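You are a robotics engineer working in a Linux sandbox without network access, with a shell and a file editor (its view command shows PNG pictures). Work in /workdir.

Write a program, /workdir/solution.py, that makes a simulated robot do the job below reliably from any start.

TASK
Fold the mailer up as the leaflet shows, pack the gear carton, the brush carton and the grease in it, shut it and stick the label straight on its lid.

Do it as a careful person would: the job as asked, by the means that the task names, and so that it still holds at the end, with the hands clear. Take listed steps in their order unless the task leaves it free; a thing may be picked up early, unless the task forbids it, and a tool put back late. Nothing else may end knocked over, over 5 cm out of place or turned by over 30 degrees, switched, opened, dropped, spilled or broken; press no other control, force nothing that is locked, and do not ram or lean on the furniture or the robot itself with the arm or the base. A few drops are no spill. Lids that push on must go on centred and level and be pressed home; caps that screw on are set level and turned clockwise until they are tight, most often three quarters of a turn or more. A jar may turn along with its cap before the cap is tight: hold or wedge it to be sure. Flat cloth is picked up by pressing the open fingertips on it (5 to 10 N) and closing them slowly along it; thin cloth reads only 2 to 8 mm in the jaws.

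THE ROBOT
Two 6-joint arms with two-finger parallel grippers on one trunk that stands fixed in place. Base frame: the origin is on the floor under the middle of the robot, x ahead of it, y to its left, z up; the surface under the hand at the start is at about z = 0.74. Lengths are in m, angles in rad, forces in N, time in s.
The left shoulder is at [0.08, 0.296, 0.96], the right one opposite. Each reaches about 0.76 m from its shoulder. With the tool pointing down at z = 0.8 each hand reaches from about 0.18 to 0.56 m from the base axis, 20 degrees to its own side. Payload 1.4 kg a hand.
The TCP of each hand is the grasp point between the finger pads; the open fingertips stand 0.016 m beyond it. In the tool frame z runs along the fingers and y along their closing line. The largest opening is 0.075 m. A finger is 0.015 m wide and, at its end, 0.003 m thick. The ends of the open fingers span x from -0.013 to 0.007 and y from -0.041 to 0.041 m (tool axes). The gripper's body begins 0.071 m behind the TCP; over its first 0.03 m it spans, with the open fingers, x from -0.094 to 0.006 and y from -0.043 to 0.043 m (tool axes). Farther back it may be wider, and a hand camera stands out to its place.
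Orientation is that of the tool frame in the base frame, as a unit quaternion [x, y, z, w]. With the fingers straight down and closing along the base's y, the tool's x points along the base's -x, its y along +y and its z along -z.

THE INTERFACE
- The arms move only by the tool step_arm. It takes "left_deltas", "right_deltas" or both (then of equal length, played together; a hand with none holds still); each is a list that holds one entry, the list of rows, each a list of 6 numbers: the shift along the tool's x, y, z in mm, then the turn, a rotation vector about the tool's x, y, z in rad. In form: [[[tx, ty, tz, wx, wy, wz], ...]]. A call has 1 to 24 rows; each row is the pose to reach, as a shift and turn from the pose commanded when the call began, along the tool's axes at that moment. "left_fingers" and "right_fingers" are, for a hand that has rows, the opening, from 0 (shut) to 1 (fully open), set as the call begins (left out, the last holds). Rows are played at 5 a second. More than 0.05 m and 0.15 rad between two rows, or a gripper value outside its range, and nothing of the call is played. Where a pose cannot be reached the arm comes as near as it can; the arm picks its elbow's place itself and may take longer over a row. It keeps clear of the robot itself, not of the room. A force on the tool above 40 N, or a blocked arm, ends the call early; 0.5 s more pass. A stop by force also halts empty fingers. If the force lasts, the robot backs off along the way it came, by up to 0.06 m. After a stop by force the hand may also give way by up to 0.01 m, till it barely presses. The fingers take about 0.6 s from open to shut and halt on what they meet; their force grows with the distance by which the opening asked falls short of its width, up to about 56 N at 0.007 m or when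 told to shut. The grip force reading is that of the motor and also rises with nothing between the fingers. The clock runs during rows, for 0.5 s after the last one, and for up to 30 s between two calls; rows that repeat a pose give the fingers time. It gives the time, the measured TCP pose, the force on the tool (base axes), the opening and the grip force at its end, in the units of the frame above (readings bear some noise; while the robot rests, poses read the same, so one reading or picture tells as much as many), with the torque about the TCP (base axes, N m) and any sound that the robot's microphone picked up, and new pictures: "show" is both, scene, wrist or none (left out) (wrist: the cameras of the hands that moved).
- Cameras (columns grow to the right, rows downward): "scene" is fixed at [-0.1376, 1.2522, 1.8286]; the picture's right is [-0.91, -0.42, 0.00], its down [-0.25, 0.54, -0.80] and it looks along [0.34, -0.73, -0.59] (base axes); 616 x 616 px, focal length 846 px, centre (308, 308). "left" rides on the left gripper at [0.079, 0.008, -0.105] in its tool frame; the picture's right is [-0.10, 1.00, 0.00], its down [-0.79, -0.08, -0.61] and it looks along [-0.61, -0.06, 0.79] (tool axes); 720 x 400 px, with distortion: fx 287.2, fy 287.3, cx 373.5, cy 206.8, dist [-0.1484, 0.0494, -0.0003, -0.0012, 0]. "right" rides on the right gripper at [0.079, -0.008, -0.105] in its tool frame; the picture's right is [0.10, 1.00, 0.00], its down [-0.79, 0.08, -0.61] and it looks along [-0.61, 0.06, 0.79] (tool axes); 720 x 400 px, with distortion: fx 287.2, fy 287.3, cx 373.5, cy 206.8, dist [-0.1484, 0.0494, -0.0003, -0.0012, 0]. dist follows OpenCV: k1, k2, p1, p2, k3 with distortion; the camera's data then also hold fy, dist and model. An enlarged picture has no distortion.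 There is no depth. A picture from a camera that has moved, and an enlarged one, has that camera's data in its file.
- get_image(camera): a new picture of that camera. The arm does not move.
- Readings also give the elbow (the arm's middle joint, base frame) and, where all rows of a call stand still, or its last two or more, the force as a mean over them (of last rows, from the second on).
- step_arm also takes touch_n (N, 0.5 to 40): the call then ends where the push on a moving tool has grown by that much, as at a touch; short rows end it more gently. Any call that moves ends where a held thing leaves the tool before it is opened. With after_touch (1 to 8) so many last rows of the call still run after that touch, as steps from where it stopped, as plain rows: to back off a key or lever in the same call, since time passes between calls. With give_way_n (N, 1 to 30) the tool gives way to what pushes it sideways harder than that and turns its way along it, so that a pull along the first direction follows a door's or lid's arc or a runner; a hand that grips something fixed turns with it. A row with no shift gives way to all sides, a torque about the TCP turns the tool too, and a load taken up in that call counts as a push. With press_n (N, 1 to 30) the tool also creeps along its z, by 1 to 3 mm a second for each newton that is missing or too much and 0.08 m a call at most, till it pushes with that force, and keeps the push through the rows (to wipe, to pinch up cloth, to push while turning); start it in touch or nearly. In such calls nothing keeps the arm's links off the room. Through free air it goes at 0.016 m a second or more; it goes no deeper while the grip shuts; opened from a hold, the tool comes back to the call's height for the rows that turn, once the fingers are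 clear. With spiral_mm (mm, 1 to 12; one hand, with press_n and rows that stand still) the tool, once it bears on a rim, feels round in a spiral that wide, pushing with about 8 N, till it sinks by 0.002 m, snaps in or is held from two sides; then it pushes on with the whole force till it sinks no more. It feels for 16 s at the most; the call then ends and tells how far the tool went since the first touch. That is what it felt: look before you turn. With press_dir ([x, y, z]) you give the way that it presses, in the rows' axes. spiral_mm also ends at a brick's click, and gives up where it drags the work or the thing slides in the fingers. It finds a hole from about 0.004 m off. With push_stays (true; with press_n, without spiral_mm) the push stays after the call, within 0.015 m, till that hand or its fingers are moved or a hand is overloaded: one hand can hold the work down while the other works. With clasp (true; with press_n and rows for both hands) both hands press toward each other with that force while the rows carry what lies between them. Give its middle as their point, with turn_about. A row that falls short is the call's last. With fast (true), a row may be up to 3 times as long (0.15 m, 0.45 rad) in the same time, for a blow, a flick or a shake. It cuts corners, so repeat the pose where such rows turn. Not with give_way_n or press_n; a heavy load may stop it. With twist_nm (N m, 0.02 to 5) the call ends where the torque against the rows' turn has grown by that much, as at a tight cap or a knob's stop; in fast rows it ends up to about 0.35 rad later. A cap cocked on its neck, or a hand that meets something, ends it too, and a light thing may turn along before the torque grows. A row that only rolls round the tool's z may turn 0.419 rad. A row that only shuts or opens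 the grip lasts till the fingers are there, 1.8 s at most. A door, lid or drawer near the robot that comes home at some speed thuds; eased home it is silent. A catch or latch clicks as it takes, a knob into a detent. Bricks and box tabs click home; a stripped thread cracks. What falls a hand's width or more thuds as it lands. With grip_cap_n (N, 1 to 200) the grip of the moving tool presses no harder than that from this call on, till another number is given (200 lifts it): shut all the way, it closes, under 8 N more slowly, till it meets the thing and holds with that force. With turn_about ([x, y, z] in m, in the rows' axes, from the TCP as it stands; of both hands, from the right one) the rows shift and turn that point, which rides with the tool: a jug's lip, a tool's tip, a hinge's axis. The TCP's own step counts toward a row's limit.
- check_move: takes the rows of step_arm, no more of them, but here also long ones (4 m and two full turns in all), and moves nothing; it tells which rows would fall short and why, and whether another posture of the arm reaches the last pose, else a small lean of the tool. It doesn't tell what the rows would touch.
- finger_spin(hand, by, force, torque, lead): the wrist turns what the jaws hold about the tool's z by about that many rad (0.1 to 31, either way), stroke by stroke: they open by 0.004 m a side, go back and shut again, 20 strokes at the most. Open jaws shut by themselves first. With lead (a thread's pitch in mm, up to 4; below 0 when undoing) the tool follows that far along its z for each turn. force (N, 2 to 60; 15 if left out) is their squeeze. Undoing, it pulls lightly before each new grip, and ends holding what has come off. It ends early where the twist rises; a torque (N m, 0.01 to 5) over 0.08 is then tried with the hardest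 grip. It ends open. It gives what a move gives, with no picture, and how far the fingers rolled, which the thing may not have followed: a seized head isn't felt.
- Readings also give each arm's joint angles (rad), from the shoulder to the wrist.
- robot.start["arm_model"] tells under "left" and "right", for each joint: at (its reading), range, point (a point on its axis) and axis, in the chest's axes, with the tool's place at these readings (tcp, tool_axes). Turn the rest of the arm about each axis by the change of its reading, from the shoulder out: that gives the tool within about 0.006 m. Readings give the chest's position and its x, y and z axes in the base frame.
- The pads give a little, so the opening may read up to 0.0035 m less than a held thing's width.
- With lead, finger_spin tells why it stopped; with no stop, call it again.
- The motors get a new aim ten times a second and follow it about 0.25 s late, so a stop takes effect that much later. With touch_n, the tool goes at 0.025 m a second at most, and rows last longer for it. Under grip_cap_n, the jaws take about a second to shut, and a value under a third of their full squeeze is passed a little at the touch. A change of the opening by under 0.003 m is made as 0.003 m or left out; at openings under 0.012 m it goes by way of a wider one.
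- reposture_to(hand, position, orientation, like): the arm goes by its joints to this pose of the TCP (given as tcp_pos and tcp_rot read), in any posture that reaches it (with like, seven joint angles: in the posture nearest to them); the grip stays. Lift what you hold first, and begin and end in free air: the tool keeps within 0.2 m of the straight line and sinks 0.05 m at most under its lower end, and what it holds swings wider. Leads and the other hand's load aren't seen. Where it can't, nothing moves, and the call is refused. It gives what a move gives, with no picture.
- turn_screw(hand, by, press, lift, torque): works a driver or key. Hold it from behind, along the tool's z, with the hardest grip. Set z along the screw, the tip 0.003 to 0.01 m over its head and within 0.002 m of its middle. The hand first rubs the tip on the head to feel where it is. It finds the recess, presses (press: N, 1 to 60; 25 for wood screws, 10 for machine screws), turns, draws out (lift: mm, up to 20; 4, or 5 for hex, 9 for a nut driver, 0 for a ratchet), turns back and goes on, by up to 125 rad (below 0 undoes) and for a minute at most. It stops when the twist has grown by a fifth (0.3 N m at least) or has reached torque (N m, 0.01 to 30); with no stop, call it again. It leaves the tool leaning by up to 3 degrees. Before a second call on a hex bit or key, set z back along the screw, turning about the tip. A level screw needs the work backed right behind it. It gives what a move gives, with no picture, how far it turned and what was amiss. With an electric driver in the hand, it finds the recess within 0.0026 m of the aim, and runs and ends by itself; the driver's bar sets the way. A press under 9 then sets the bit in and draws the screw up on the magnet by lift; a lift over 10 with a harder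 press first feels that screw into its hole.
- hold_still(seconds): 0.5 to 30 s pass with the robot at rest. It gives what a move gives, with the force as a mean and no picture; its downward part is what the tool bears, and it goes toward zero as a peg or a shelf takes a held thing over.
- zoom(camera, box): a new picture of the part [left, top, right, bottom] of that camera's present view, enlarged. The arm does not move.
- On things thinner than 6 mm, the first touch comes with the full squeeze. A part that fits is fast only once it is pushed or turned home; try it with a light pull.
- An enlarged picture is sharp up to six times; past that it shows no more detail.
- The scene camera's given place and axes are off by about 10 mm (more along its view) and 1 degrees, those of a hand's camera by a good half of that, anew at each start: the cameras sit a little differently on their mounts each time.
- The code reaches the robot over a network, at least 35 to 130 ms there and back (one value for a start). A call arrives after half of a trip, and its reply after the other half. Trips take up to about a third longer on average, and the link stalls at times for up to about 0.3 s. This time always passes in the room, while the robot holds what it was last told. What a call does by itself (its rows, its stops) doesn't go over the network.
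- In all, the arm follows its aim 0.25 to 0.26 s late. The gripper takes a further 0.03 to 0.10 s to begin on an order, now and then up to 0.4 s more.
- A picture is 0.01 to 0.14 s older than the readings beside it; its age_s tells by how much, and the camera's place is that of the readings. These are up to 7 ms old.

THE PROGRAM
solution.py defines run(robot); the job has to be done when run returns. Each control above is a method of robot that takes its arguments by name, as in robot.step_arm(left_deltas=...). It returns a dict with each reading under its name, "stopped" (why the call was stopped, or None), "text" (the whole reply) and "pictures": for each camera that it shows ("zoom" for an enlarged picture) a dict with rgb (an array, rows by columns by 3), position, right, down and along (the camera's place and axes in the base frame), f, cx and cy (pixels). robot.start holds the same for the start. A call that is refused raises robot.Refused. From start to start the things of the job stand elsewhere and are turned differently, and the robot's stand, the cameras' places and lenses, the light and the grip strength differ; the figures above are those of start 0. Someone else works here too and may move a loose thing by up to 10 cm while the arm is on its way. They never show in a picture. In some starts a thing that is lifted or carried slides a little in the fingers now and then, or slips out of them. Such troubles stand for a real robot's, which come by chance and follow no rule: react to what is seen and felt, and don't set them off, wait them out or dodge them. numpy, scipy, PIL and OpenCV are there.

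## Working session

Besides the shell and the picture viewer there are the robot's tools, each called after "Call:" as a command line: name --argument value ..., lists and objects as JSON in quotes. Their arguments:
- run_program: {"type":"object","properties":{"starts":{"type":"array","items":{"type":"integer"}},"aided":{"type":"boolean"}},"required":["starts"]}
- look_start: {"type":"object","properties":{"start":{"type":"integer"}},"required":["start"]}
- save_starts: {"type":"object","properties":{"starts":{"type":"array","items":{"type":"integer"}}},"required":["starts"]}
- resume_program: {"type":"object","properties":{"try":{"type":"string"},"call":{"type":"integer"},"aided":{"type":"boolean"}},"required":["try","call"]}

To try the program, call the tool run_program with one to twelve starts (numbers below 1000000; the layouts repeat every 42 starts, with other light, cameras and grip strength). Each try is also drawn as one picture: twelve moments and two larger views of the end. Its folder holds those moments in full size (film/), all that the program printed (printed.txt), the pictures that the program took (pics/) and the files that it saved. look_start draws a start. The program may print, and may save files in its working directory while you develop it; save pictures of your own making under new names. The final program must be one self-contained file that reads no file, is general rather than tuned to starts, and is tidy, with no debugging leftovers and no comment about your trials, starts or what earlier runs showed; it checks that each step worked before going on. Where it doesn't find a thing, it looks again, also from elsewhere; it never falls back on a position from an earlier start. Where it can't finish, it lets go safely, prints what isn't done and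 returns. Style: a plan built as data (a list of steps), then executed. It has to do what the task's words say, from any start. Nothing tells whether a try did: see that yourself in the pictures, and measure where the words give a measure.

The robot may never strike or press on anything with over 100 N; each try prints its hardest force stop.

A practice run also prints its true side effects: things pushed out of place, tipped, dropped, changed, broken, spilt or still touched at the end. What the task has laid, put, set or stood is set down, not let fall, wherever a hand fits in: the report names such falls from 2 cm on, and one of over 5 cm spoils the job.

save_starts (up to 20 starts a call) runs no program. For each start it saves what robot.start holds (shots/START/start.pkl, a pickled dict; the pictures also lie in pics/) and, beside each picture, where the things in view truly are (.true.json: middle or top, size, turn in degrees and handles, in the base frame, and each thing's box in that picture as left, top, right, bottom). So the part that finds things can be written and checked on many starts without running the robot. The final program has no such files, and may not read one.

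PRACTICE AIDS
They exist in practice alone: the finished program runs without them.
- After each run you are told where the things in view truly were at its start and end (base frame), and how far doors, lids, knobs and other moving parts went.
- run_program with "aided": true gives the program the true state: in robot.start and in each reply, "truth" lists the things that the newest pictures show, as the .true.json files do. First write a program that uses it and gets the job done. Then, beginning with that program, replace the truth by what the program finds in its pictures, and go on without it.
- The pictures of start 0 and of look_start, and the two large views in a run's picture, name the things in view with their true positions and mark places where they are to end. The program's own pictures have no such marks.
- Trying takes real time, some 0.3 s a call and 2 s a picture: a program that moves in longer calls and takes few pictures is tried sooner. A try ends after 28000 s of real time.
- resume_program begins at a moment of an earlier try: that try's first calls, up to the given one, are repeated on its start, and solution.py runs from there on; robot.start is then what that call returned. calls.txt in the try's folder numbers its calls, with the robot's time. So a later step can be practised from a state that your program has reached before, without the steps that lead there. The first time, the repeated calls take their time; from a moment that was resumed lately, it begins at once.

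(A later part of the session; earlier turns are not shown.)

```bash
cd /workdir; mkdir -p dev; cat > dev/survey.py <<'E'
import json,glob,pickle,numpy as np,os
for s in sorted(int(x) for x in os.listdir('shots')):
    th={}
    for c in ['scene','left','right']:
        for t in json.load(open(f'shots/{s}/pics/000_{c}.true.json'))['things']: th[t['name']]=t
    st=pickle.load(open(f'shots/{s}/start.pkl','rb'))
    def f(n):
        if n not in th: return n+' -'
        t=th[n]; return f"{n[:5]} {t['centre']} {t['size']} {t['yaw']:.0f}"
    print(s, '|'.join(f(n) for n in ['mailer','gear carton','brush carton','grease','label']), st['chest position'], st['pictures']['scene']['position'])
E
python3 dev/survey.py
```

```text
0 maile [0.377, 0.004, 0.741] [0.186, 0.113, 0.003] -104|gear  [0.301, 0.287, 0.75] [0.056, 0.04, 0.02] -97|brush [0.638, 0.302, 0.749] [0.05, 0.034, 0.018] 142|greas [0.419, 0.329, 0.75] [0.042, 0.042, 0.02] 54|label [0.46, -0.302, 0.815] [0.056, 0.08, 0.0] -61 [0.0, 0.0002, 0.9601] [-0.1376  1.2522  1.8286]
1 maile [0.366, -0.053, 0.741] [0.186, 0.113, 0.003] -121|gear  [0.502, 0.267, 0.75] [0.056, 0.04, 0.02] 29|brush [0.294, 0.13, 0.749] [0.05, 0.034, 0.018] -148|greas [0.346, 0.217, 0.75] [0.042, 0.042, 0.02] -118|label [0.562, -0.386, 0.815] [0.056, 0.08, 0.0] -77 [-0.0, 0.0, 0.9599] [ 0.0477 -0.7006  1.3844]
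2 maile [0.354, -0.139, 0.741] [0.186, 0.113, 0.003] -124|gear  [0.276, 0.179, 0.75] [0.056, 0.04, 0.02] -32|brush [0.432, 0.213, 0.749] [0.05, 0.034, 0.018] -96|greas [0.376, 0.137, 0.75] [0.042, 0.042, 0.02] 58|label [0.272, -0.469, 0.815] [0.056, 0.08, 0.0] -101 [0.0001, -0.0, 0.96] [0.1847 0.6128 1.4085]
3 maile [0.406, -0.04, 0.741] [0.186, 0.113, 0.003] 87|gear  [0.536, 0.182, 0.75] [0.056, 0.04, 0.02] -96|brush [0.283, 0.215, 0.749] [0.05, 0.034, 0.018] -91|greas [0.363, 0.317, 0.75] [0.042, 0.042, 0.02] -102|label [0.446, -0.388, 0.815] [0.056, 0.08, 0.0] -53 [0.0001, -0.0, 0.9599] [0.236  0.5198 1.6661]
4 maile [0.416, 0.016, 0.741] [0.186, 0.113, 0.003] -72|gear  [0.557, 0.276, 0.75] [0.056, 0.04, 0.02] 141|brush [0.581, 0.367, 0.749] [0.05, 0.034, 0.018] -48|greas [0.452, 0.273, 0.75] [0.042, 0.042, 0.02] 166|label [0.575, -0.308, 0.815] [0.056, 0.08, 0.0] -72 [0.0001, -0.0, 0.9601] [ 0.2345 -0.6042  1.471 ]
5 maile [0.382, 0.046, 0.741] [0.186, 0.113, 0.003] -105|gear  [0.514, 0.321, 0.75] [0.056, 0.04, 0.02] -114|brush [0.27, 0.199, 0.749] [0.05, 0.034, 0.018] -119|greas [0.575, 0.216, 0.75] [0.042, 0.042, 0.02] 85|label [0.358, -0.338, 0.815] [0.056, 0.08, 0.0] -75 [-0.0001, -0.0, 0.9599] [ 0.0414 -0.6631  1.3865]
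6 maile [0.343, -0.04, 0.741] [0.186, 0.113, 0.003] -86|gear  [0.408, 0.315, 0.75] [0.056, 0.04, 0.02] 31|brush [0.279, 0.391, 0.749] [0.05, 0.034, 0.018] -180|greas [0.435, 0.224, 0.75] [0.042, 0.042, 0.02] 161|label [0.499, -0.346, 0.815] [0.056, 0.08, 0.0] -109 [-0.0001, -0.0, 0.96] [ 0.0459 -1.0196  1.5028]
7 maile [0.417, -0.139, 0.741] [0.186, 0.113, 0.003] 10|gear  [0.451, 0.277, 0.75] [0.056, 0.04, 0.02] 14|brush [0.356, 0.226, 0.749] [0.05, 0.034, 0.018] -83|greas [0.575, 0.113, 0.75] [0.042, 0.042, 0.02] 45|label [0.307, -0.408, 0.815] [0.056, 0.08, 0.0] -113 [-0.0001, -0.0002, 0.96] [ 0.2026 -0.8236  1.3693]
8 maile [0.343, 0.009, 0.741] [0.186, 0.113, 0.003] -129|gear  [0.368, 0.25, 0.75] [0.056, 0.04, 0.02] 89|brush [0.494, 0.326, 0.749] [0.05, 0.034, 0.018] 68|greas [0.581, 0.165, 0.75] [0.042, 0.042, 0.02] -65|label [0.426, -0.34, 0.815] [0.056, 0.08, 0.0] -115 [0.0001, -0.0002, 0.9599] [-0.1578 -1.1671  1.8991]
9 maile [0.49, 0.01, 0.741] [0.186, 0.113, 0.003] 11|gear  [0.45, 0.402, 0.75] [0.056, 0.04, 0.02] -156|brush [0.66, 0.168, 0.749] [0.05, 0.034, 0.018] 99|greas [0.64, 0.275, 0.75] [0.042, 0.042, 0.02] -152|label [0.589, -0.29, 0.815] [0.056, 0.08, 0.0] -121 [0.0001, -0.0, 0.9599] [ 0.2947 -0.7182  1.3603]
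10 maile [0.421, 0.023, 0.741] [0.186, 0.113, 0.003] -83|gear  [0.543, 0.34, 0.75] [0.056, 0.04, 0.02] 31|brush [0.395, 0.428, 0.749] [0.05, 0.034, 0.018] 164|greas [0.582, 0.444, 0.75] [0.042, 0.042, 0.02] -130|label [0.605, -0.299, 0.815] [0.056, 0.08, 0.0] -108 [-0.0, 0.0001, 0.9601] [0.3289 0.6649 1.6798]
11 maile [0.446, -0.029, 0.741] [0.186, 0.113, 0.003] -79|gear  [0.444, 0.329, 0.75] [0.056, 0.04, 0.02] -75|brush [0.647, 0.338, 0.749] [0.05, 0.034, 0.018] -124|greas [0.45, 0.251, 0.75] [0.042, 0.042, 0.02] 42|label [0.611, -0.24, 0.815] [0.056, 0.08, 0.0] -113 [-0.0002, -0.0001, 0.96] [0.3442 0.7136 1.5714]
12 maile [0.395, 0.023, 0.741] [0.186, 0.113, 0.003] -72|gear  [0.568, 0.323, 0.75] [0.056, 0.04, 0.02] 46|brush [0.341, 0.334, 0.749] [0.05, 0.034, 0.018] 81|greas [0.418, 0.253, 0.75] [0.042, 0.042, 0.02] -78|label [0.464, -0.299, 0.815] [0.056, 0.08, 0.0] -105 [0.0, 0.0, 0.9599] [ 0.2032 -0.5237  1.5946]
13 maile [0.395, 0.144, 0.741] [0.186, 0.113, 0.003] -171|gear  [0.415, 0.443, 0.75] [0.056, 0.04, 0.02] 2|brush [0.543, 0.333, 0.749] [0.05, 0.034, 0.018] 148|greas [0.431, 0.378, 0.75] [0.042, 0.042, 0.02] 176|label [0.454, -0.315, 0.815] [0.056, 0.08, 0.0] -60 [0.0001, -0.0, 0.9601] [0.2371 0.814  1.3575]
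14 maile [0.253, 0.006, 0.741] [0.186, 0.113, 0.003] -103|gear  [0.428, 0.155, 0.75] [0.056, 0.04, 0.02] 86|brush [0.233, 0.306, 0.749] [0.05, 0.034, 0.018] -23|greas [0.502, 0.162, 0.75] [0.042, 0.042, 0.02] -151|label [0.438, -0.331, 0.815] [0.056, 0.08, 0.0] -61 [-0.0001, -0.0, 0.9599] [ 0.2573 -0.6202  1.5113]
15 maile [0.431, 0.07, 0.741] [0.186, 0.113, 0.003] 68|gear  [0.336, 0.324, 0.75] [0.056, 0.04, 0.02] -180|brush [0.474, 0.325, 0.749] [0.05, 0.034, 0.018] 172|greas [0.427, 0.422, 0.75] [0.042, 0.042, 0.02] 9|label [0.284, -0.208, 0.815] [0.056, 0.08, 0.0] -90 [-0.0001, 0.0001, 0.96] [-1.3000e-03  1.4029e+00  1.7385e+00]
16 maile [0.437, 0.128, 0.741] [0.186, 0.113, 0.003] -109|gear  [0.536, 0.394, 0.75] [0.056, 0.04, 0.02] -171|brush [0.526, 0.467, 0.749] [0.05, 0.034, 0.018] -176|greas [0.625, 0.265, 0.75] [0.042, 0.042, 0.02] -165|label [0.429, -0.24, 0.815] [0.056, 0.08, 0.0] -109 [-0.0, 0.0001, 0.9601] [ 0.2157 -0.6418  1.3856]
17 maile [0.442, 0.028, 0.741] [0.186, 0.113, 0.003] -74|gear  [0.509, 0.412, 0.75] [0.056, 0.04, 0.02] 71|brush [0.349, 0.335, 0.749] [0.05, 0.034, 0.018] 49|greas [0.524, 0.264, 0.75] [0.042, 0.042, 0.02] -25|label [0.458, -0.265, 0.815] [0.056, 0.08, 0.0] -78 [-0.0, -0.0, 0.9598] [ 0.2399 -0.4702  1.6314]
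18 maile [0.402, 0.131, 0.741] [0.186, 0.113, 0.003] -79|gear  [0.478, 0.358, 0.75] [0.056, 0.04, 0.02] -31|brush [0.363, 0.412, 0.749] [0.05, 0.034, 0.018] 161|greas [0.604, 0.341, 0.75] [0.042, 0.042, 0.02] 176|label [0.44, -0.227, 0.815] [0.056, 0.08, 0.0] -61 [-0.0, -0.0, 0.9599] [0.079  1.3911 1.7407]
19 maile [0.481, 0.031, 0.741] [0.186, 0.113, 0.003] 138|gear  [0.458, 0.297, 0.75] [0.056, 0.04, 0.02] 33|brush [0.586, 0.337, 0.749] [0.05, 0.034, 0.018] -8|greas [0.401, 0.37, 0.75] [0.042, 0.042, 0.02] 113|label [0.438, -0.34, 0.815] [0.056, 0.08, 0.0] -90 [0.0001, 0.0, 0.96] [0.1123 0.3741 2.0794]
20 maile [0.27, -0.018, 0.741] [0.186, 0.113, 0.003] -114|gear  [0.234, 0.213, 0.75] [0.056, 0.04, 0.02] 106|brush [0.448, 0.149, 0.749] [0.05, 0.034, 0.018] 31|greas [0.288, 0.322, 0.75] [0.042, 0.042, 0.02] 68|label [0.36, -0.353, 0.815] [0.056, 0.08, 0.0] -60 [0.0, -0.0001, 0.96] [-0.444  -1.2438  1.7329]
21 maile [0.376, 0.033, 0.741] [0.186, 0.113, 0.003] -114|gear  [0.458, 0.336, 0.75] [0.056, 0.04, 0.02] -122|brush [0.582, 0.14, 0.749] [0.05, 0.034, 0.018] 133|greas [0.283, 0.296, 0.75] [0.042, 0.042, 0.02] -133|label [0.364, -0.411, 0.815] [0.056, 0.08, 0.0] -112 [-0.0, 0.0002, 0.9599] [0.2143 0.6757 1.4761]
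22 maile [0.356, 0.022, 0.741] [0.186, 0.113, 0.003] -112|gear  [0.28, 0.237, 0.75] [0.056, 0.04, 0.02] 88|brush [0.289, 0.323, 0.749] [0.05, 0.034, 0.018] 46|greas [0.594, 0.209, 0.75] [0.042, 0.042, 0.02] 124|label [0.391, -0.306, 0.815] [0.056, 0.08, 0.0] -108 [0.0002, 0.0002, 0.96] [-0.1233 -0.5731  1.8973]
23 maile [0.274, -0.091, 0.741] [0.186, 0.113, 0.003] -120|gear  [0.512, 0.034, 0.75] [0.056, 0.04, 0.02] -52|brush [0.277, 0.166, 0.749] [0.05, 0.034, 0.018] -5|greas [0.404, 0.214, 0.75] [0.042, 0.042, 0.02] -5|label [0.334, -0.416, 0.815] [0.056, 0.08, 0.0] -112 [0.0, -0.0, 0.9601] [ 0.097  -0.7597  1.3853]
24 maile [0.384, -0.078, 0.741] [0.186, 0.113, 0.003] -87|gear  [0.52, 0.145, 0.75] [0.056, 0.04, 0.02] 146|brush [0.627, 0.237, 0.749] [0.05, 0.034, 0.018] -146|greas [0.67, 0.111, 0.75] [0.042, 0.042, 0.02] 75|label [0.467, -0.429, 0.815] [0.056, 0.08, 0.0] -88 [0.0, 0.0, 0.96] [ 0.1507 -0.0612  1.803 ]
25 maile [0.378, 0.029, 0.741] [0.186, 0.113, 0.003] -98|gear  [0.332, 0.429, 0.75] [0.056, 0.04, 0.02] 99|brush [0.478, 0.304, 0.749] [0.05, 0.034, 0.018] 145|greas [0.57, 0.261, 0.75] [0.042, 0.042, 0.02] 3|label [0.486, -0.283, 0.815] [0.056, 0.08, 0.0] -114 [-0.0, -0.0001, 0.96] [ 0.153  -0.4165  1.6919]
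26 maile [0.418, 0.045, 0.741] [0.186, 0.113, 0.003] -93|gear  [0.624, 0.252, 0.75] [0.056, 0.04, 0.02] 67|brush [0.715, 0.164, 0.749] [0.05, 0.034, 0.018] 35|greas [0.48, 0.373, 0.75] [0.042, 0.042, 0.02] -124|label [0.507, -0.376, 0.815] [0.056, 0.08, 0.0] -80 [-0.0001, -0.0, 0.96] [ 0.3737 -0.6887  1.5128]
27 maile [0.481, 0.046, 0.741] [0.186, 0.113, 0.003] -145|gear  [0.548, 0.316, 0.75] [0.056, 0.04, 0.02] 147|brush [0.444, 0.271, 0.749] [0.05, 0.034, 0.018] 146|greas [0.344, 0.259, 0.75] [0.042, 0.042, 0.02] -43|label [0.377, -0.4, 0.815] [0.056, 0.08, 0.0] -66 [0.0002, -0.0001, 0.9598] [ 0.1913 -0.7813  1.3943]
28 maile [0.453, 0.048, 0.741] [0.186, 0.113, 0.003] -126|gear  [0.55, 0.337, 0.75] [0.056, 0.04, 0.02] -93|brush [0.339, 0.295, 0.749] [0.05, 0.034, 0.018] 74|greas [0.64, 0.282, 0.75] [0.042, 0.042, 0.02] 25|label [0.491, -0.276, 0.815] [0.056, 0.08, 0.0] -127 [0.0001, 0.0, 0.9601] [ 0.0709 -0.9086  1.5371]
29 maile [0.312, -0.153, 0.741] [0.186, 0.113, 0.003] -110|gear  [0.504, 0.088, 0.75] [0.056, 0.04, 0.02] -8|brush [0.234, 0.101, 0.749] [0.05, 0.034, 0.018] 6|greas [0.366, 0.245, 0.75] [0.042, 0.042, 0.02] -27|label [0.252, -0.446, 0.815] [0.056, 0.08, 0.0] -121 [0.0001, 0.0, 0.96] [-0.1126 -1.1204  1.5112]
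30 maile [0.397, 0.012, 0.741] [0.186, 0.113, 0.003] -124|gear  [0.632, 0.115, 0.75] [0.056, 0.04, 0.02] -93|brush [0.588, 0.209, 0.749] [0.05, 0.034, 0.018] 88|greas [0.322, 0.271, 0.75] [0.042, 0.042, 0.02] -54|label [0.536, -0.451, 0.815] [0.056, 0.08, 0.0] -107 [0.0001, -0.0, 0.9601] [ 0.2682 -0.8185  1.4521]
31 maile [0.306, 0.021, 0.741] [0.186, 0.113, 0.003] -100|gear  [0.559, 0.208, 0.75] [0.056, 0.04, 0.02] -58|brush [0.481, 0.172, 0.749] [0.05, 0.034, 0.018] -154|greas [0.433, 0.29, 0.75] [0.042, 0.042, 0.02] -1|label [0.49, -0.343, 0.815] [0.056, 0.08, 0.0] -52 [-0.0, -0.0, 0.9601] [ 0.0041 -1.0026  1.5486]
32 maile [0.297, -0.017, 0.741] [0.186, 0.113, 0.003] -108|gear  [0.521, 0.202, 0.75] [0.056, 0.04, 0.02] -24|brush [0.219, 0.205, 0.749] [0.05, 0.034, 0.018] -11|greas [0.485, 0.126, 0.75] [0.042, 0.042, 0.02] -119|label [0.379, -0.375, 0.815] [0.056, 0.08, 0.0] -88 [-0.0002, 0.0001, 0.9599] [ 0.177  -0.6331  1.5256]
33 maile [0.39, -0.058, 0.741] [0.186, 0.113, 0.003] -87|gear  [0.404, 0.246, 0.75] [0.056, 0.04, 0.02] 99|brush [0.519, 0.142, 0.749] [0.05, 0.034, 0.018] 171|greas [0.608, 0.259, 0.75] [0.042, 0.042, 0.02] 99|label [0.564, -0.284, 0.815] [0.056, 0.08, 0.0] -111 [0.0, -0.0, 0.96] [0.1109 0.0214 2.1192]
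34 maile [0.476, 0.188, 0.741] [0.186, 0.113, 0.003] -99|gear  [0.607, 0.356, 0.75] [0.056, 0.04, 0.02] -106|brush [0.387, 0.409, 0.749] [0.05, 0.034, 0.018] -141|greas [0.37, 0.496, 0.75] [0.042, 0.042, 0.02] -36|label [0.574, -0.235, 0.815] [0.056, 0.08, 0.0] -86 [-0.0, 0.0001, 0.9601] [0.3452 0.9164 1.4548]
35 maile [0.351, 0.108, 0.741] [0.186, 0.113, 0.003] -94|gear  [0.352, 0.381, 0.75] [0.056, 0.04, 0.02] -135|brush [0.483, 0.361, 0.749] [0.05, 0.034, 0.018] -114|greas [0.25, 0.45, 0.75] [0.042, 0.042, 0.02] -147|label [0.36, -0.322, 0.815] [0.056, 0.08, 0.0] -105 [-0.0001, -0.0, 0.96] [-0.2249 -0.5434  1.4262]
36 maile [0.317, 0.068, 0.741] [0.186, 0.113, 0.003] -84|gear  [0.556, 0.365, 0.75] [0.056, 0.04, 0.02] -164|brush [0.388, 0.465, 0.749] [0.05, 0.034, 0.018] -4|greas [0.429, 0.295, 0.75] [0.042, 0.042, 0.02] 25|label [0.457, -0.144, 0.815] [0.056, 0.08, 0.0] -113 [0.0, -0.0, 0.9601] [0.0702 0.5939 1.529 ]
37 maile [0.38, 0.028, 0.741] [0.186, 0.113, 0.003] -100|gear  [0.433, 0.368, 0.75] [0.056, 0.04, 0.02] 130|brush [0.524, 0.219, 0.749] [0.05, 0.034, 0.018] 28|greas [0.533, 0.317, 0.75] [0.042, 0.042, 0.02] 169|label [0.534, -0.266, 0.815] [0.056, 0.08, 0.0] -99 [0.0, 0.0, 0.9601] [ 0.1126 -0.9019  1.606 ]
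38 maile [0.464, -0.061, 0.741] [0.186, 0.113, 0.003] -123|gear  [0.597, 0.199, 0.75] [0.056, 0.04, 0.02] -77|brush [0.47, 0.25, 0.749] [0.05, 0.034, 0.018] 53|greas [0.474, 0.18, 0.75] [0.042, 0.042, 0.02] 97|label [0.353, -0.35, 0.815] [0.056, 0.08, 0.0] -72 [0.0, -0.0, 0.96] [-0.0577 -1.0268  1.533 ]
39 maile [0.455, 0.159, 0.741] [0.186, 0.113, 0.003] -170|gear  [0.356, 0.39, 0.75] [0.056, 0.04, 0.02] -25|brush [0.525, 0.337, 0.749] [0.05, 0.034, 0.018] 178|greas [0.515, 0.469, 0.75] [0.042, 0.042, 0.02] 130|label [0.505, -0.237, 0.815] [0.056, 0.08, 0.0] -109 [0.0001, -0.0001, 0.9602] [ 0.1552 -0.6099  1.403 ]
40 maile [0.372, 0.047, 0.741] [0.186, 0.113, 0.003] -110|gear  [0.498, 0.477, 0.75] [0.056, 0.04, 0.02] -87|brush [0.462, 0.308, 0.749] [0.05, 0.034, 0.018] -145|greas [0.542, 0.299, 0.75] [0.042, 0.042, 0.02] -33|label [0.39, -0.275, 0.815] [0.056, 0.08, 0.0] -104 [-0.0, 0.0002, 0.9599] [-0.3616 -0.7144  2.1765]
41 maile [0.397, 0.023, 0.741] [0.186, 0.113, 0.003] -95|gear  [0.446, 0.314, 0.75] [0.056, 0.04, 0.02] -104|brush [0.348, 0.311, 0.749] [0.05, 0.034, 0.018] 49|greas [0.66, 0.24, 0.75] [0.042, 0.042, 0.02] -56|label [0.436, -0.42, 0.815] [0.056, 0.08, 0.0] -50 [0.0002, 0.0, 0.9599] [ 0.252  -0.5768  1.6334]
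42 maile [0.377, 0.004, 0.741] [0.186, 0.113, 0.003] -104|gear  [0.301, 0.287, 0.75] [0.056, 0.04, 0.02] -97|brush [0.638, 0.302, 0.749] [0.05, 0.034, 0.018] 142|greas [0.419, 0.329, 0.75] [0.042, 0.042, 0.02] 54|label [0.46, -0.302, 0.815] [0.056, 0.08, 0.0] -61 [0.0002, 0.0002, 0.9601] [0.2109 0.6926 1.433 ]
43 maile [0.366, -0.053, 0.741] [0.186, 0.113, 0.003] -121|gear  [0.502, 0.267, 0.75] [0.056, 0.04, 0.02] 29|brush [0.294, 0.13, 0.749] [0.05, 0.034, 0.018] -148|greas [0.346, 0.217, 0.75] [0.042, 0.042, 0.02] -118|label [0.562, -0.386, 0.815] [0.056, 0.08, 0.0] -77 [0.0001, -0.0, 0.9602] [-0.0203 -0.8913  1.702 ]
44 maile [0.354, -0.139, 0.741] [0.186, 0.113, 0.003] -124|gear  [0.276, 0.179, 0.75] [0.056, 0.04, 0.02] -32|brush [0.432, 0.213, 0.749] [0.05, 0.034, 0.018] -96|greas [0.376, 0.137, 0.75] [0.042, 0.042, 0.02] 58|label [0.272, -0.469, 0.815] [0.056, 0.08, 0.0] -101 [0.0001, 0.0, 0.96] [-0.0219 -1.0859  1.6497]
45 maile [0.406, -0.04, 0.741] [0.186, 0.113, 0.003] 87|gear  [0.536, 0.182, 0.75] [0.056, 0.04, 0.02] -96|brush [0.283, 0.215, 0.749] [0.05, 0.034, 0.018] -91|greas [0.363, 0.317, 0.75] [0.042, 0.042, 0.02] -102|label [0.446, -0.388, 0.815] [0.056, 0.08, 0.0] -53 [0.0001, 0.0002, 0.9601] [0.1756 0.7259 1.3422]
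84 maile [0.377, 0.004, 0.741] [0.186, 0.113, 0.003] -104|gear  [0.301, 0.287, 0.75] [0.056, 0.04, 0.02] -97|brush [0.638, 0.302, 0.749] [0.05, 0.034, 0.018] 142|greas [0.419, 0.329, 0.75] [0.042, 0.042, 0.02] 54|label [0.46, -0.302, 0.815] [0.056, 0.08, 0.0] -61 [0.0, -0.0, 0.96] [0.2092 0.747  1.3526]
126 maile [0.377, 0.004, 0.741] [0.186, 0.113, 0.003] -104|gear  [0.301, 0.287, 0.75] [0.056, 0.04, 0.02] -97|brush [0.638, 0.302, 0.749] [0.05, 0.034, 0.018] 142|greas [0.419, 0.329, 0.75] [0.042, 0.042, 0.02] 54|label [0.46, -0.302, 0.815] [0.056, 0.08, 0.0] -61 [-0.0001, -0.0, 0.96] [-0.247  -1.0791  1.9289]
```

```bash
cd /workdir; cat > dev/mont.py <<'E'
import sys,cv2,numpy as np
def mont(files,out,cols,scale=1.0,labels=None):
    ims=[cv2.imread(f) if isinstance(f,str) else f for f in files]
    h=max(i.shape[0] for i in ims); w=max(i.shape[1] for i in ims)
    rows=(len(ims)+cols-1)//cols
    M=np.zeros((rows*h,cols*w,3),np.uint8)
    for k,i in enumerate(ims):
        i=i.copy()
        if labels: cv2.putText(i,str(labels[k]),(5,25),0,0.8,(0,255,255),2)
        M[(k//cols)*h:(k//cols)*h+i.shape[0],(k%cols)*w:(k%cols)*w+i.shape[1]]=i
    if scale!=1: M=cv2.resize(M,None,fx=scale,fy=scale,interpolation=cv2.INTER_AREA if scale<1 else cv2.INTER_CUBIC)
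    cv2.imwrite(out,M)
if __name__=='__main__':
    mont(sys.argv[4:],sys.argv[1],int(sys.argv[2]),float(sys.argv[3]),[f.split('/')[-1][:-4] if 'shots' not in f else f.split('/')[1] for f in sys.argv[4:]])
E
mkdir -p v; python3 dev/mont.py v/m1.png 3 1 shots/{1,2,3,4,7,9}/pics/000_scene.png;  python3 dev/mont.py v/m2.png 3 1 shots/{13,14,15,19,24,33}/pics/000_scene.png
```

```text
(no output)
```

View /workdir/v/m1.png

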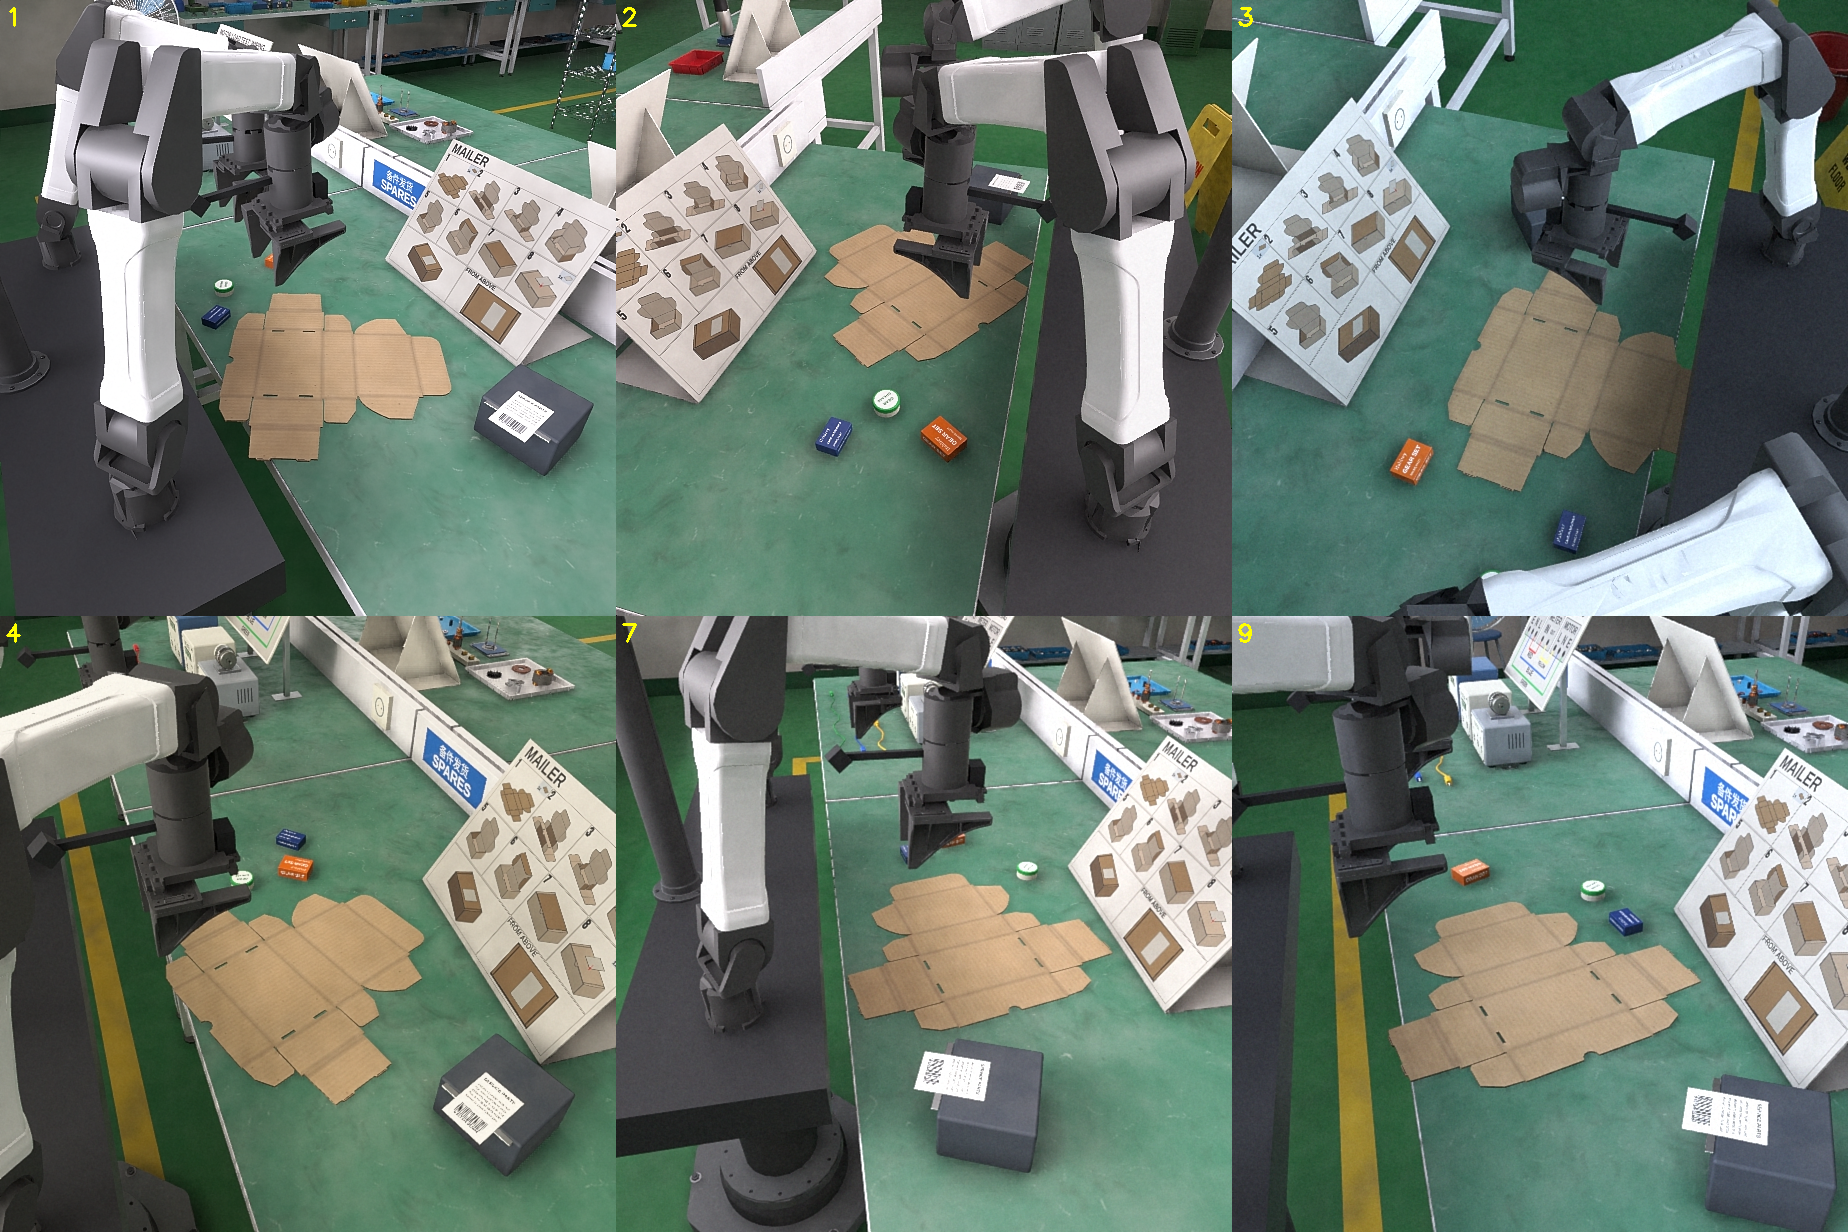

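View /workdir/v/m2.png

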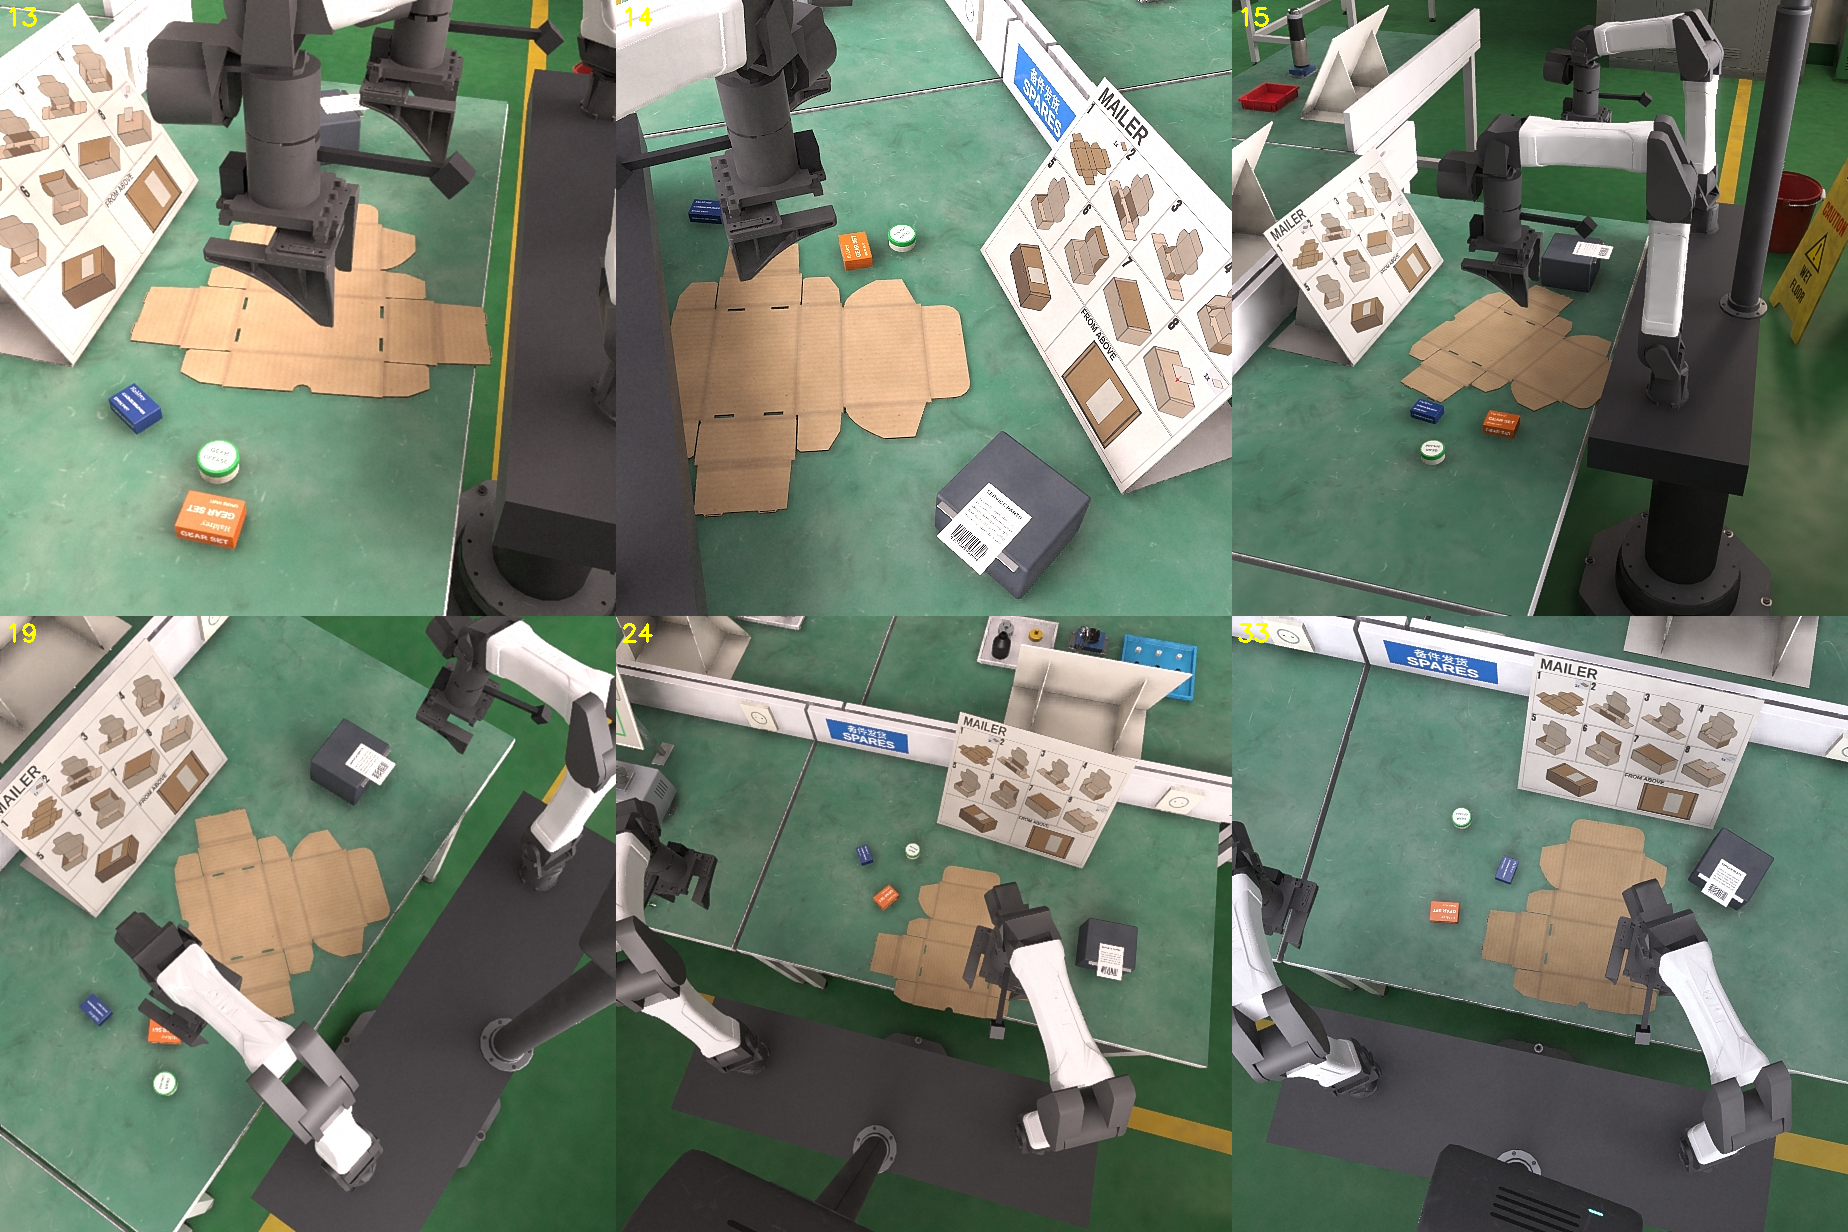

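```bash
cd /workdir; cat > solution.py <<'E'
import numpy as np, cv2, pickle
def run(robot):
    print(dir(robot))
    print(robot.start.get('truth'))
    for box in ([360,70,616,326],[360,240,616,496],[50,250,230,430],[200,260,380,440],[50,380,230,560],[310,420,490,600],[60,60,300,300]):
        r=robot.zoom(camera='scene',box=box)
        p=r['pictures']['zoom']
        print({k:(v if k!='rgb' else v.shape) for k,v in p.items()})
    print(r['text'])
E
```

```text
(no output)
```

Call:
run_program --starts '[14]' --aided true

```text
start 14: the program ran to its end; ended at 1 s after 7 calls; force stops 0; side effects: none; picture: runs/004_start14/film.png
truly, at the start (base frame, m): mailer middle [0.253, 0.006, 0.741], turned -103.0 degrees; gear carton middle [0.428, 0.155, 0.75], turned 86.0 degrees; mailer inside top [0.257, 0.005, 0.743], turned -103.0 degrees; brush carton middle [0.233, 0.306, 0.749], turned -23.0 degrees; grease middle [0.502, 0.162, 0.75], turned -151.0 degrees; label middle [0.438, -0.331, 0.815], turned -61.0 degrees; mailer left inner wall middle [0.296, 0.187, 0.741], turned to 0.0 degrees (shut 90.0, open 0.0); mailer left wall top middle [0.289, 0.156, 0.741], turned to 0.0 degrees (shut 90.0, open 0.0); mailer left outer wall middle [0.281, 0.125, 0.741], turned to -0.0 degrees (shut 90.0, open 0.0); mailer left back ear middle [0.362, 0.098, 0.741], turned to 0.0 degrees (shut 90.0, open 0.0); mailer back wall middle [0.337, -0.014, 0.741], turned to -0.0 degrees (shut 90.0, open 0.0); mailer right outer wall middle [0.225, -0.113, 0.741], turned to -0.0 degrees (shut 90.0, open 0.0); mailer left front ear middle [0.198, 0.137, 0.741], turned to -0.0 degrees (shut 90.0, open 0.0); mailer right back ear middle [0.309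, -0.125, 0.741], turned to 0.0 degrees (shut 90.0, open 0.0); mailer right wall top middle [0.217, -0.145, 0.741], turned to 0.0 degrees (shut 90.0, open 0.0); mailer front wall middle [0.17, 0.025, 0.741], turned to 0.0 degrees (shut 90.0, open 0.0)
truly, at the end (base frame, m): mailer middle [0.253, 0.006, 0.741], turned -103.0 degrees; gear carton middle [0.428, 0.155, 0.75], turned 86.0 degrees; mailer inside top [0.257, 0.005, 0.743], turned -103.0 degrees; brush carton middle [0.233, 0.306, 0.749], turned -23.0 degrees; grease middle [0.502, 0.162, 0.75], turned -151.0 degrees; label middle [0.438, -0.331, 0.815], turned -61.0 degrees; mailer left inner wall middle [0.296, 0.187, 0.741], turned to 0.0 degrees (shut 90.0, open 0.0); mailer left wall top middle [0.289, 0.156, 0.741], turned to 0.0 degrees (shut 90.0, open 0.0); mailer left outer wall middle [0.281, 0.125, 0.741], turned to -0.0 degrees (shut 90.0, open 0.0); mailer left back ear middle [0.362, 0.098, 0.741], turned to 0.0 degrees (shut 90.0, open 0.0); mailer back wall middle [0.337, -0.014, 0.741], turned to -0.0 degrees (shut 90.0, open 0.0); mailer right outer wall middle [0.225, -0.113, 0.741], turned to -0.0 degrees (shut 90.0, open 0.0); mailer left front ear middle [0.198, 0.137, 0.741], turned to -0.0 degrees (shut 90.0, open 0.0); mailer right back ear middle [0.309, -0.125, 0.741], turned to 0.0 degrees (shut 90.0, open 0.0); mailer right wall top middle [0.217, -0.145, 0.741], turned to 0.0 degrees (shut 90.0, open 0.0); mailer front wall middle [0.17, 0.025, 0.741], turned to 0.0 degrees (shut 90.0, open 0.0)
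truly, parts that move: mailer left inner wall turns from 90 (shut) to 0 (open) degrees: 0 at the start, 0 to 0 on the way, 0 at the end; mailer left wall top turns from 90 (shut) to 0 (open) degrees: 0 at the start, 0 to 0 on the way, 0 at the end; mailer left outer wall turns from 90 (shut) to 0 (open) degrees: -0 at the start, -0 to -0 on the way, -0 at the end; mailer left back ear turns from 90 (shut) to 0 (open) degrees: 0 at the start, 0 to 0 on the way, 0 at the end; mailer back wall turns from 90 (shut) to 0 (open) degrees: -0 at the start, -0 to -0 on the way, -0 at the end; mailer right outer wall turns from 90 (shut) to 0 (open) degrees: -0 at the start, -0 to -0 on the way, -0 at the end; mailer left front ear turns from 90 (shut) to 0 (open) degrees: -0 at the start, -0 to -0 on the way, -0 at the end; mailer right back ear turns from 90 (shut) to 0 (open) degrees: 0 at the start, 0 to 0 on the way, 0 at the end
741], 'now': -0.0, 'shut_open': [90.0, 0.0]}, {'name': 'mailer right back ear', 'centre': [0.309, -0.125, 0.741], 'handles': [[0.3, -0.143, 0.741]], 'moves': 'turns', 'axis': [-0.97, 0.23, 0.0], 'pivot': [0.316, -0.102, 0.741], 'now': 0.0, 'shut_open': [90.0, 0.0]}, {'name': 'mailer right wall top', 'centre': [0.217, -0.145, 0.741], 'moves': 'turns', 'axis': [-0.97, 0.23, 0.0], 'pivot': [0.218, -0.141, 0.741], 'now': 0.0, 'shut_open': [90.0, 0.0]}, {'name': 'mailer front wall', 'centre': [0.17, 0.025, 0.741], 'moves': 'turns', 'axis': [0.23, 0.97, 0.0], 'pivot': [0.198, 0.019, 0.741], 'now': 0.0, 'shut_open': [90.0, 0.0]}]
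{'position': array([ 0.2573, -0.6202,  1.5113]), 'right': array([ 0.9525, -0.3045,  0.    ]), 'down': array([-0.2253, -0.7048, -0.6726]), 'along': array([ 0.2048,  0.6407, -0.74  ]), 'f': 1784.5, 'cx': -125.1, 'cy': 572.7, 'age_s': 0.105, 'rgb': (616, 616, 3)}
{'position': array([ 0.2573, -0.6202,  1.5113]), 'right': array([ 0.9525, -0.3045,  0.    ]), 'down': array([-0.2253, -0.7048, -0.6726]), 'along': array([ 0.2048,  0.6407, -0.74  ]), 'f': 1784.5, 'cx': -125.1, 'cy': 163.6, 'age_s': 0.085, 'rgb': (616, 616, 3)}
{'position': array([ 0.2573, -0.6202,  1.5113]), 'right': array([ 0.9525, -0.3045,  0.    ]), 'down': array([-0.2253, -0.7048, -0.6726]), 'along': array([ 0.2048,  0.6407, -0.74  ]), 'f': 2538.0, 'cx': 882.9, 'cy': 198.5, 'age_s': 0.076, 'rgb': (616, 616, 3)}
{'position': array([ 0.2573, -0.6202,  1.5113]), 'right': array([ 0.9525, -0.3045,  0.    ]), 'down': array([-0.2253, -0.7048, -0.6726]), 'along': array([ 0.2048,  0.6407, -0.74  ]), 'f': 2538.0, 'cx': 369.6, 'cy': 164.3, 'age_s': 0.089, 'rgb': (616, 616, 3)}
{'position': array([ 0.2573, -0.6202,  1.5113]), 'right': array([ 0.9525, -0.3045,  0.    ]), 'down': array([-0.2253, -0.7048, -0.6726]), 'along': array([ 0.2048,  0.6407, -0.74  ]), 'f': 2538.0, 'cx': 882.9, 'cy': -246.4, 'age_s': 0.079, 'rgb': (616, 616, 3)}
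{'position': array([ 0.2573, -0.6202,  1.5113]), 'right': array([ 0.9525, -0.3045,  0.    ]), 'down': array([-0.2253, -0.7048, -0.6726]), 'along': array([ 0.2048,  0.6407, -0.74  ]), 'f': 2538.0, 'cx': -6.8, 'cy': -383.3, 'age_s': 0.103, 'rgb': (616, 616, 3)}
{'position': array([ 0.2573, -0.6202,  1.5113]), 'right': array([ 0.9525, -0.3045,  0.    ]), 'down': array([-0.2253, -0.7048, -0.6726]), 'along': array([ 0.2048,  0.6407, -0.74  ]), 'f': 1903.5, 'cx': 636.5, 'cy': 636.5, 'age_s': 0.093, 'rgb': (616, 616, 3)}
2.57 times; it has an f, cx and cy of its own
```

```bash
cd /workdir; ls -R runs/004_start14; cat runs/004_start14/printed.txt | head -c 1500; cat runs/004_start14/calls.txt; python3 dev/mont.py v/m1.png 2 1.3 runs/004_start14/pics/00[1-4]*zoom.png;  python3 dev/mont.py v/m2.png 3 1 runs/004_start14/pics/00[5-7]*zoom.png
```

```text
runs/004_start14:
calls.txt
film
film.png
pics
printed.txt
solution.py

runs/004_start14/film:
00_0s.png
01_0s.png
02_0s.png
03_0s.png
04_0s.png
05_0s.png
06_1s.png
07_1s.png
08_1s.png
09_1s.png
10_1s.png
11_1s.png

runs/004_start14/pics:
000_left.json
000_left.png
000_right.json
000_right.png
000_scene.json
000_scene.png
001_zoom.json
001_zoom.png
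002_zoom.json
002_zoom.png
003_zoom.json
003_zoom.png
004_zoom.json
004_zoom.png
005_zoom.json
005_zoom.png
006_zoom.json
006_zoom.png
007_zoom.json
007_zoom.png
['Refused', '__class__', '__delattr__', '__dict__', '__dir__', '__doc__', '__eq__', '__firstlineno__', '__format__', '__ge__', '__getattr__', '__getattribute__', '__getstate__', '__gt__', '__hash__', '__init__', '__init_subclass__', '__le__', '__lt__', '__module__', '__ne__', '__new__', '__reduce__', '__reduce_ex__', '__repr__', '__setattr__', '__sizeof__', '__static_attributes__', '__str__', '__subclasshook__', '__weakref__', '_answer', '_n', 'start']
[{'name': 'mailer', 'centre': [0.253, 0.006, 0.741], 'size': [0.186, 0.113, 0.003], 'yaw': -103.0, 'tilt': 0, 'foot_top_z': [0.74, 0.743]}, {'name': 'gear carton', 'centre': [0.428, 0.155, 0.75], 'size': [0.056, 0.04, 0.02], 'yaw': 86.0, 'tilt': 0, 'foot_top_z': [0.74, 0.76]}, {'name': 'mailer inside', 'top': [0.257, 0.005, 0.743], 'size': [0.142, 0.086], 'yaw': -103.0}, {'name': 'brush carton', 'centre': [0.233, 0.306, 0.749], 'size': [0.05, 0.034, 0.018], 'yaw': -23.0, 'tilt': 0, 'foot_top_z': [0.74, 0.758]}, {'name': 'grease', 'centre': [0.502, 0.162, 0.75], 'size': [0.042, 0.042, 0.02], 'yaw': -151.0, 'tilt': 0, 'foot_top_z': [0.74, 0.76]}, {'name': 'label', 'centre': [0.438, -0.331, 0.815], 'size': [0.056, 0.08, 0.0], 'yaw': -61.0, 'tilt': 0, 'foot_top_z': [0.815, 0.816]}, {'name': 'mailer left inner wall', 'centre': [0.296, 0.187, 0.741], 'handles': [[0.301, 0.208, 0.741]], 'moves': 'turns', 'axis': [0.97, -0.23, 0.0], 'pivot': [0.29, 0.16, 0.741], 'now': 0.0, 'shut_open': [90.0, 0.0]}, {'name': 'mailer left wall top', 'c1 0.1 s zoom
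2 0.2 s zoom
3 0.2 s zoom
4 0.3 s zoom
5 0.4 s zoom
6 0.5 s zoom
7 0.6 s zoom
```

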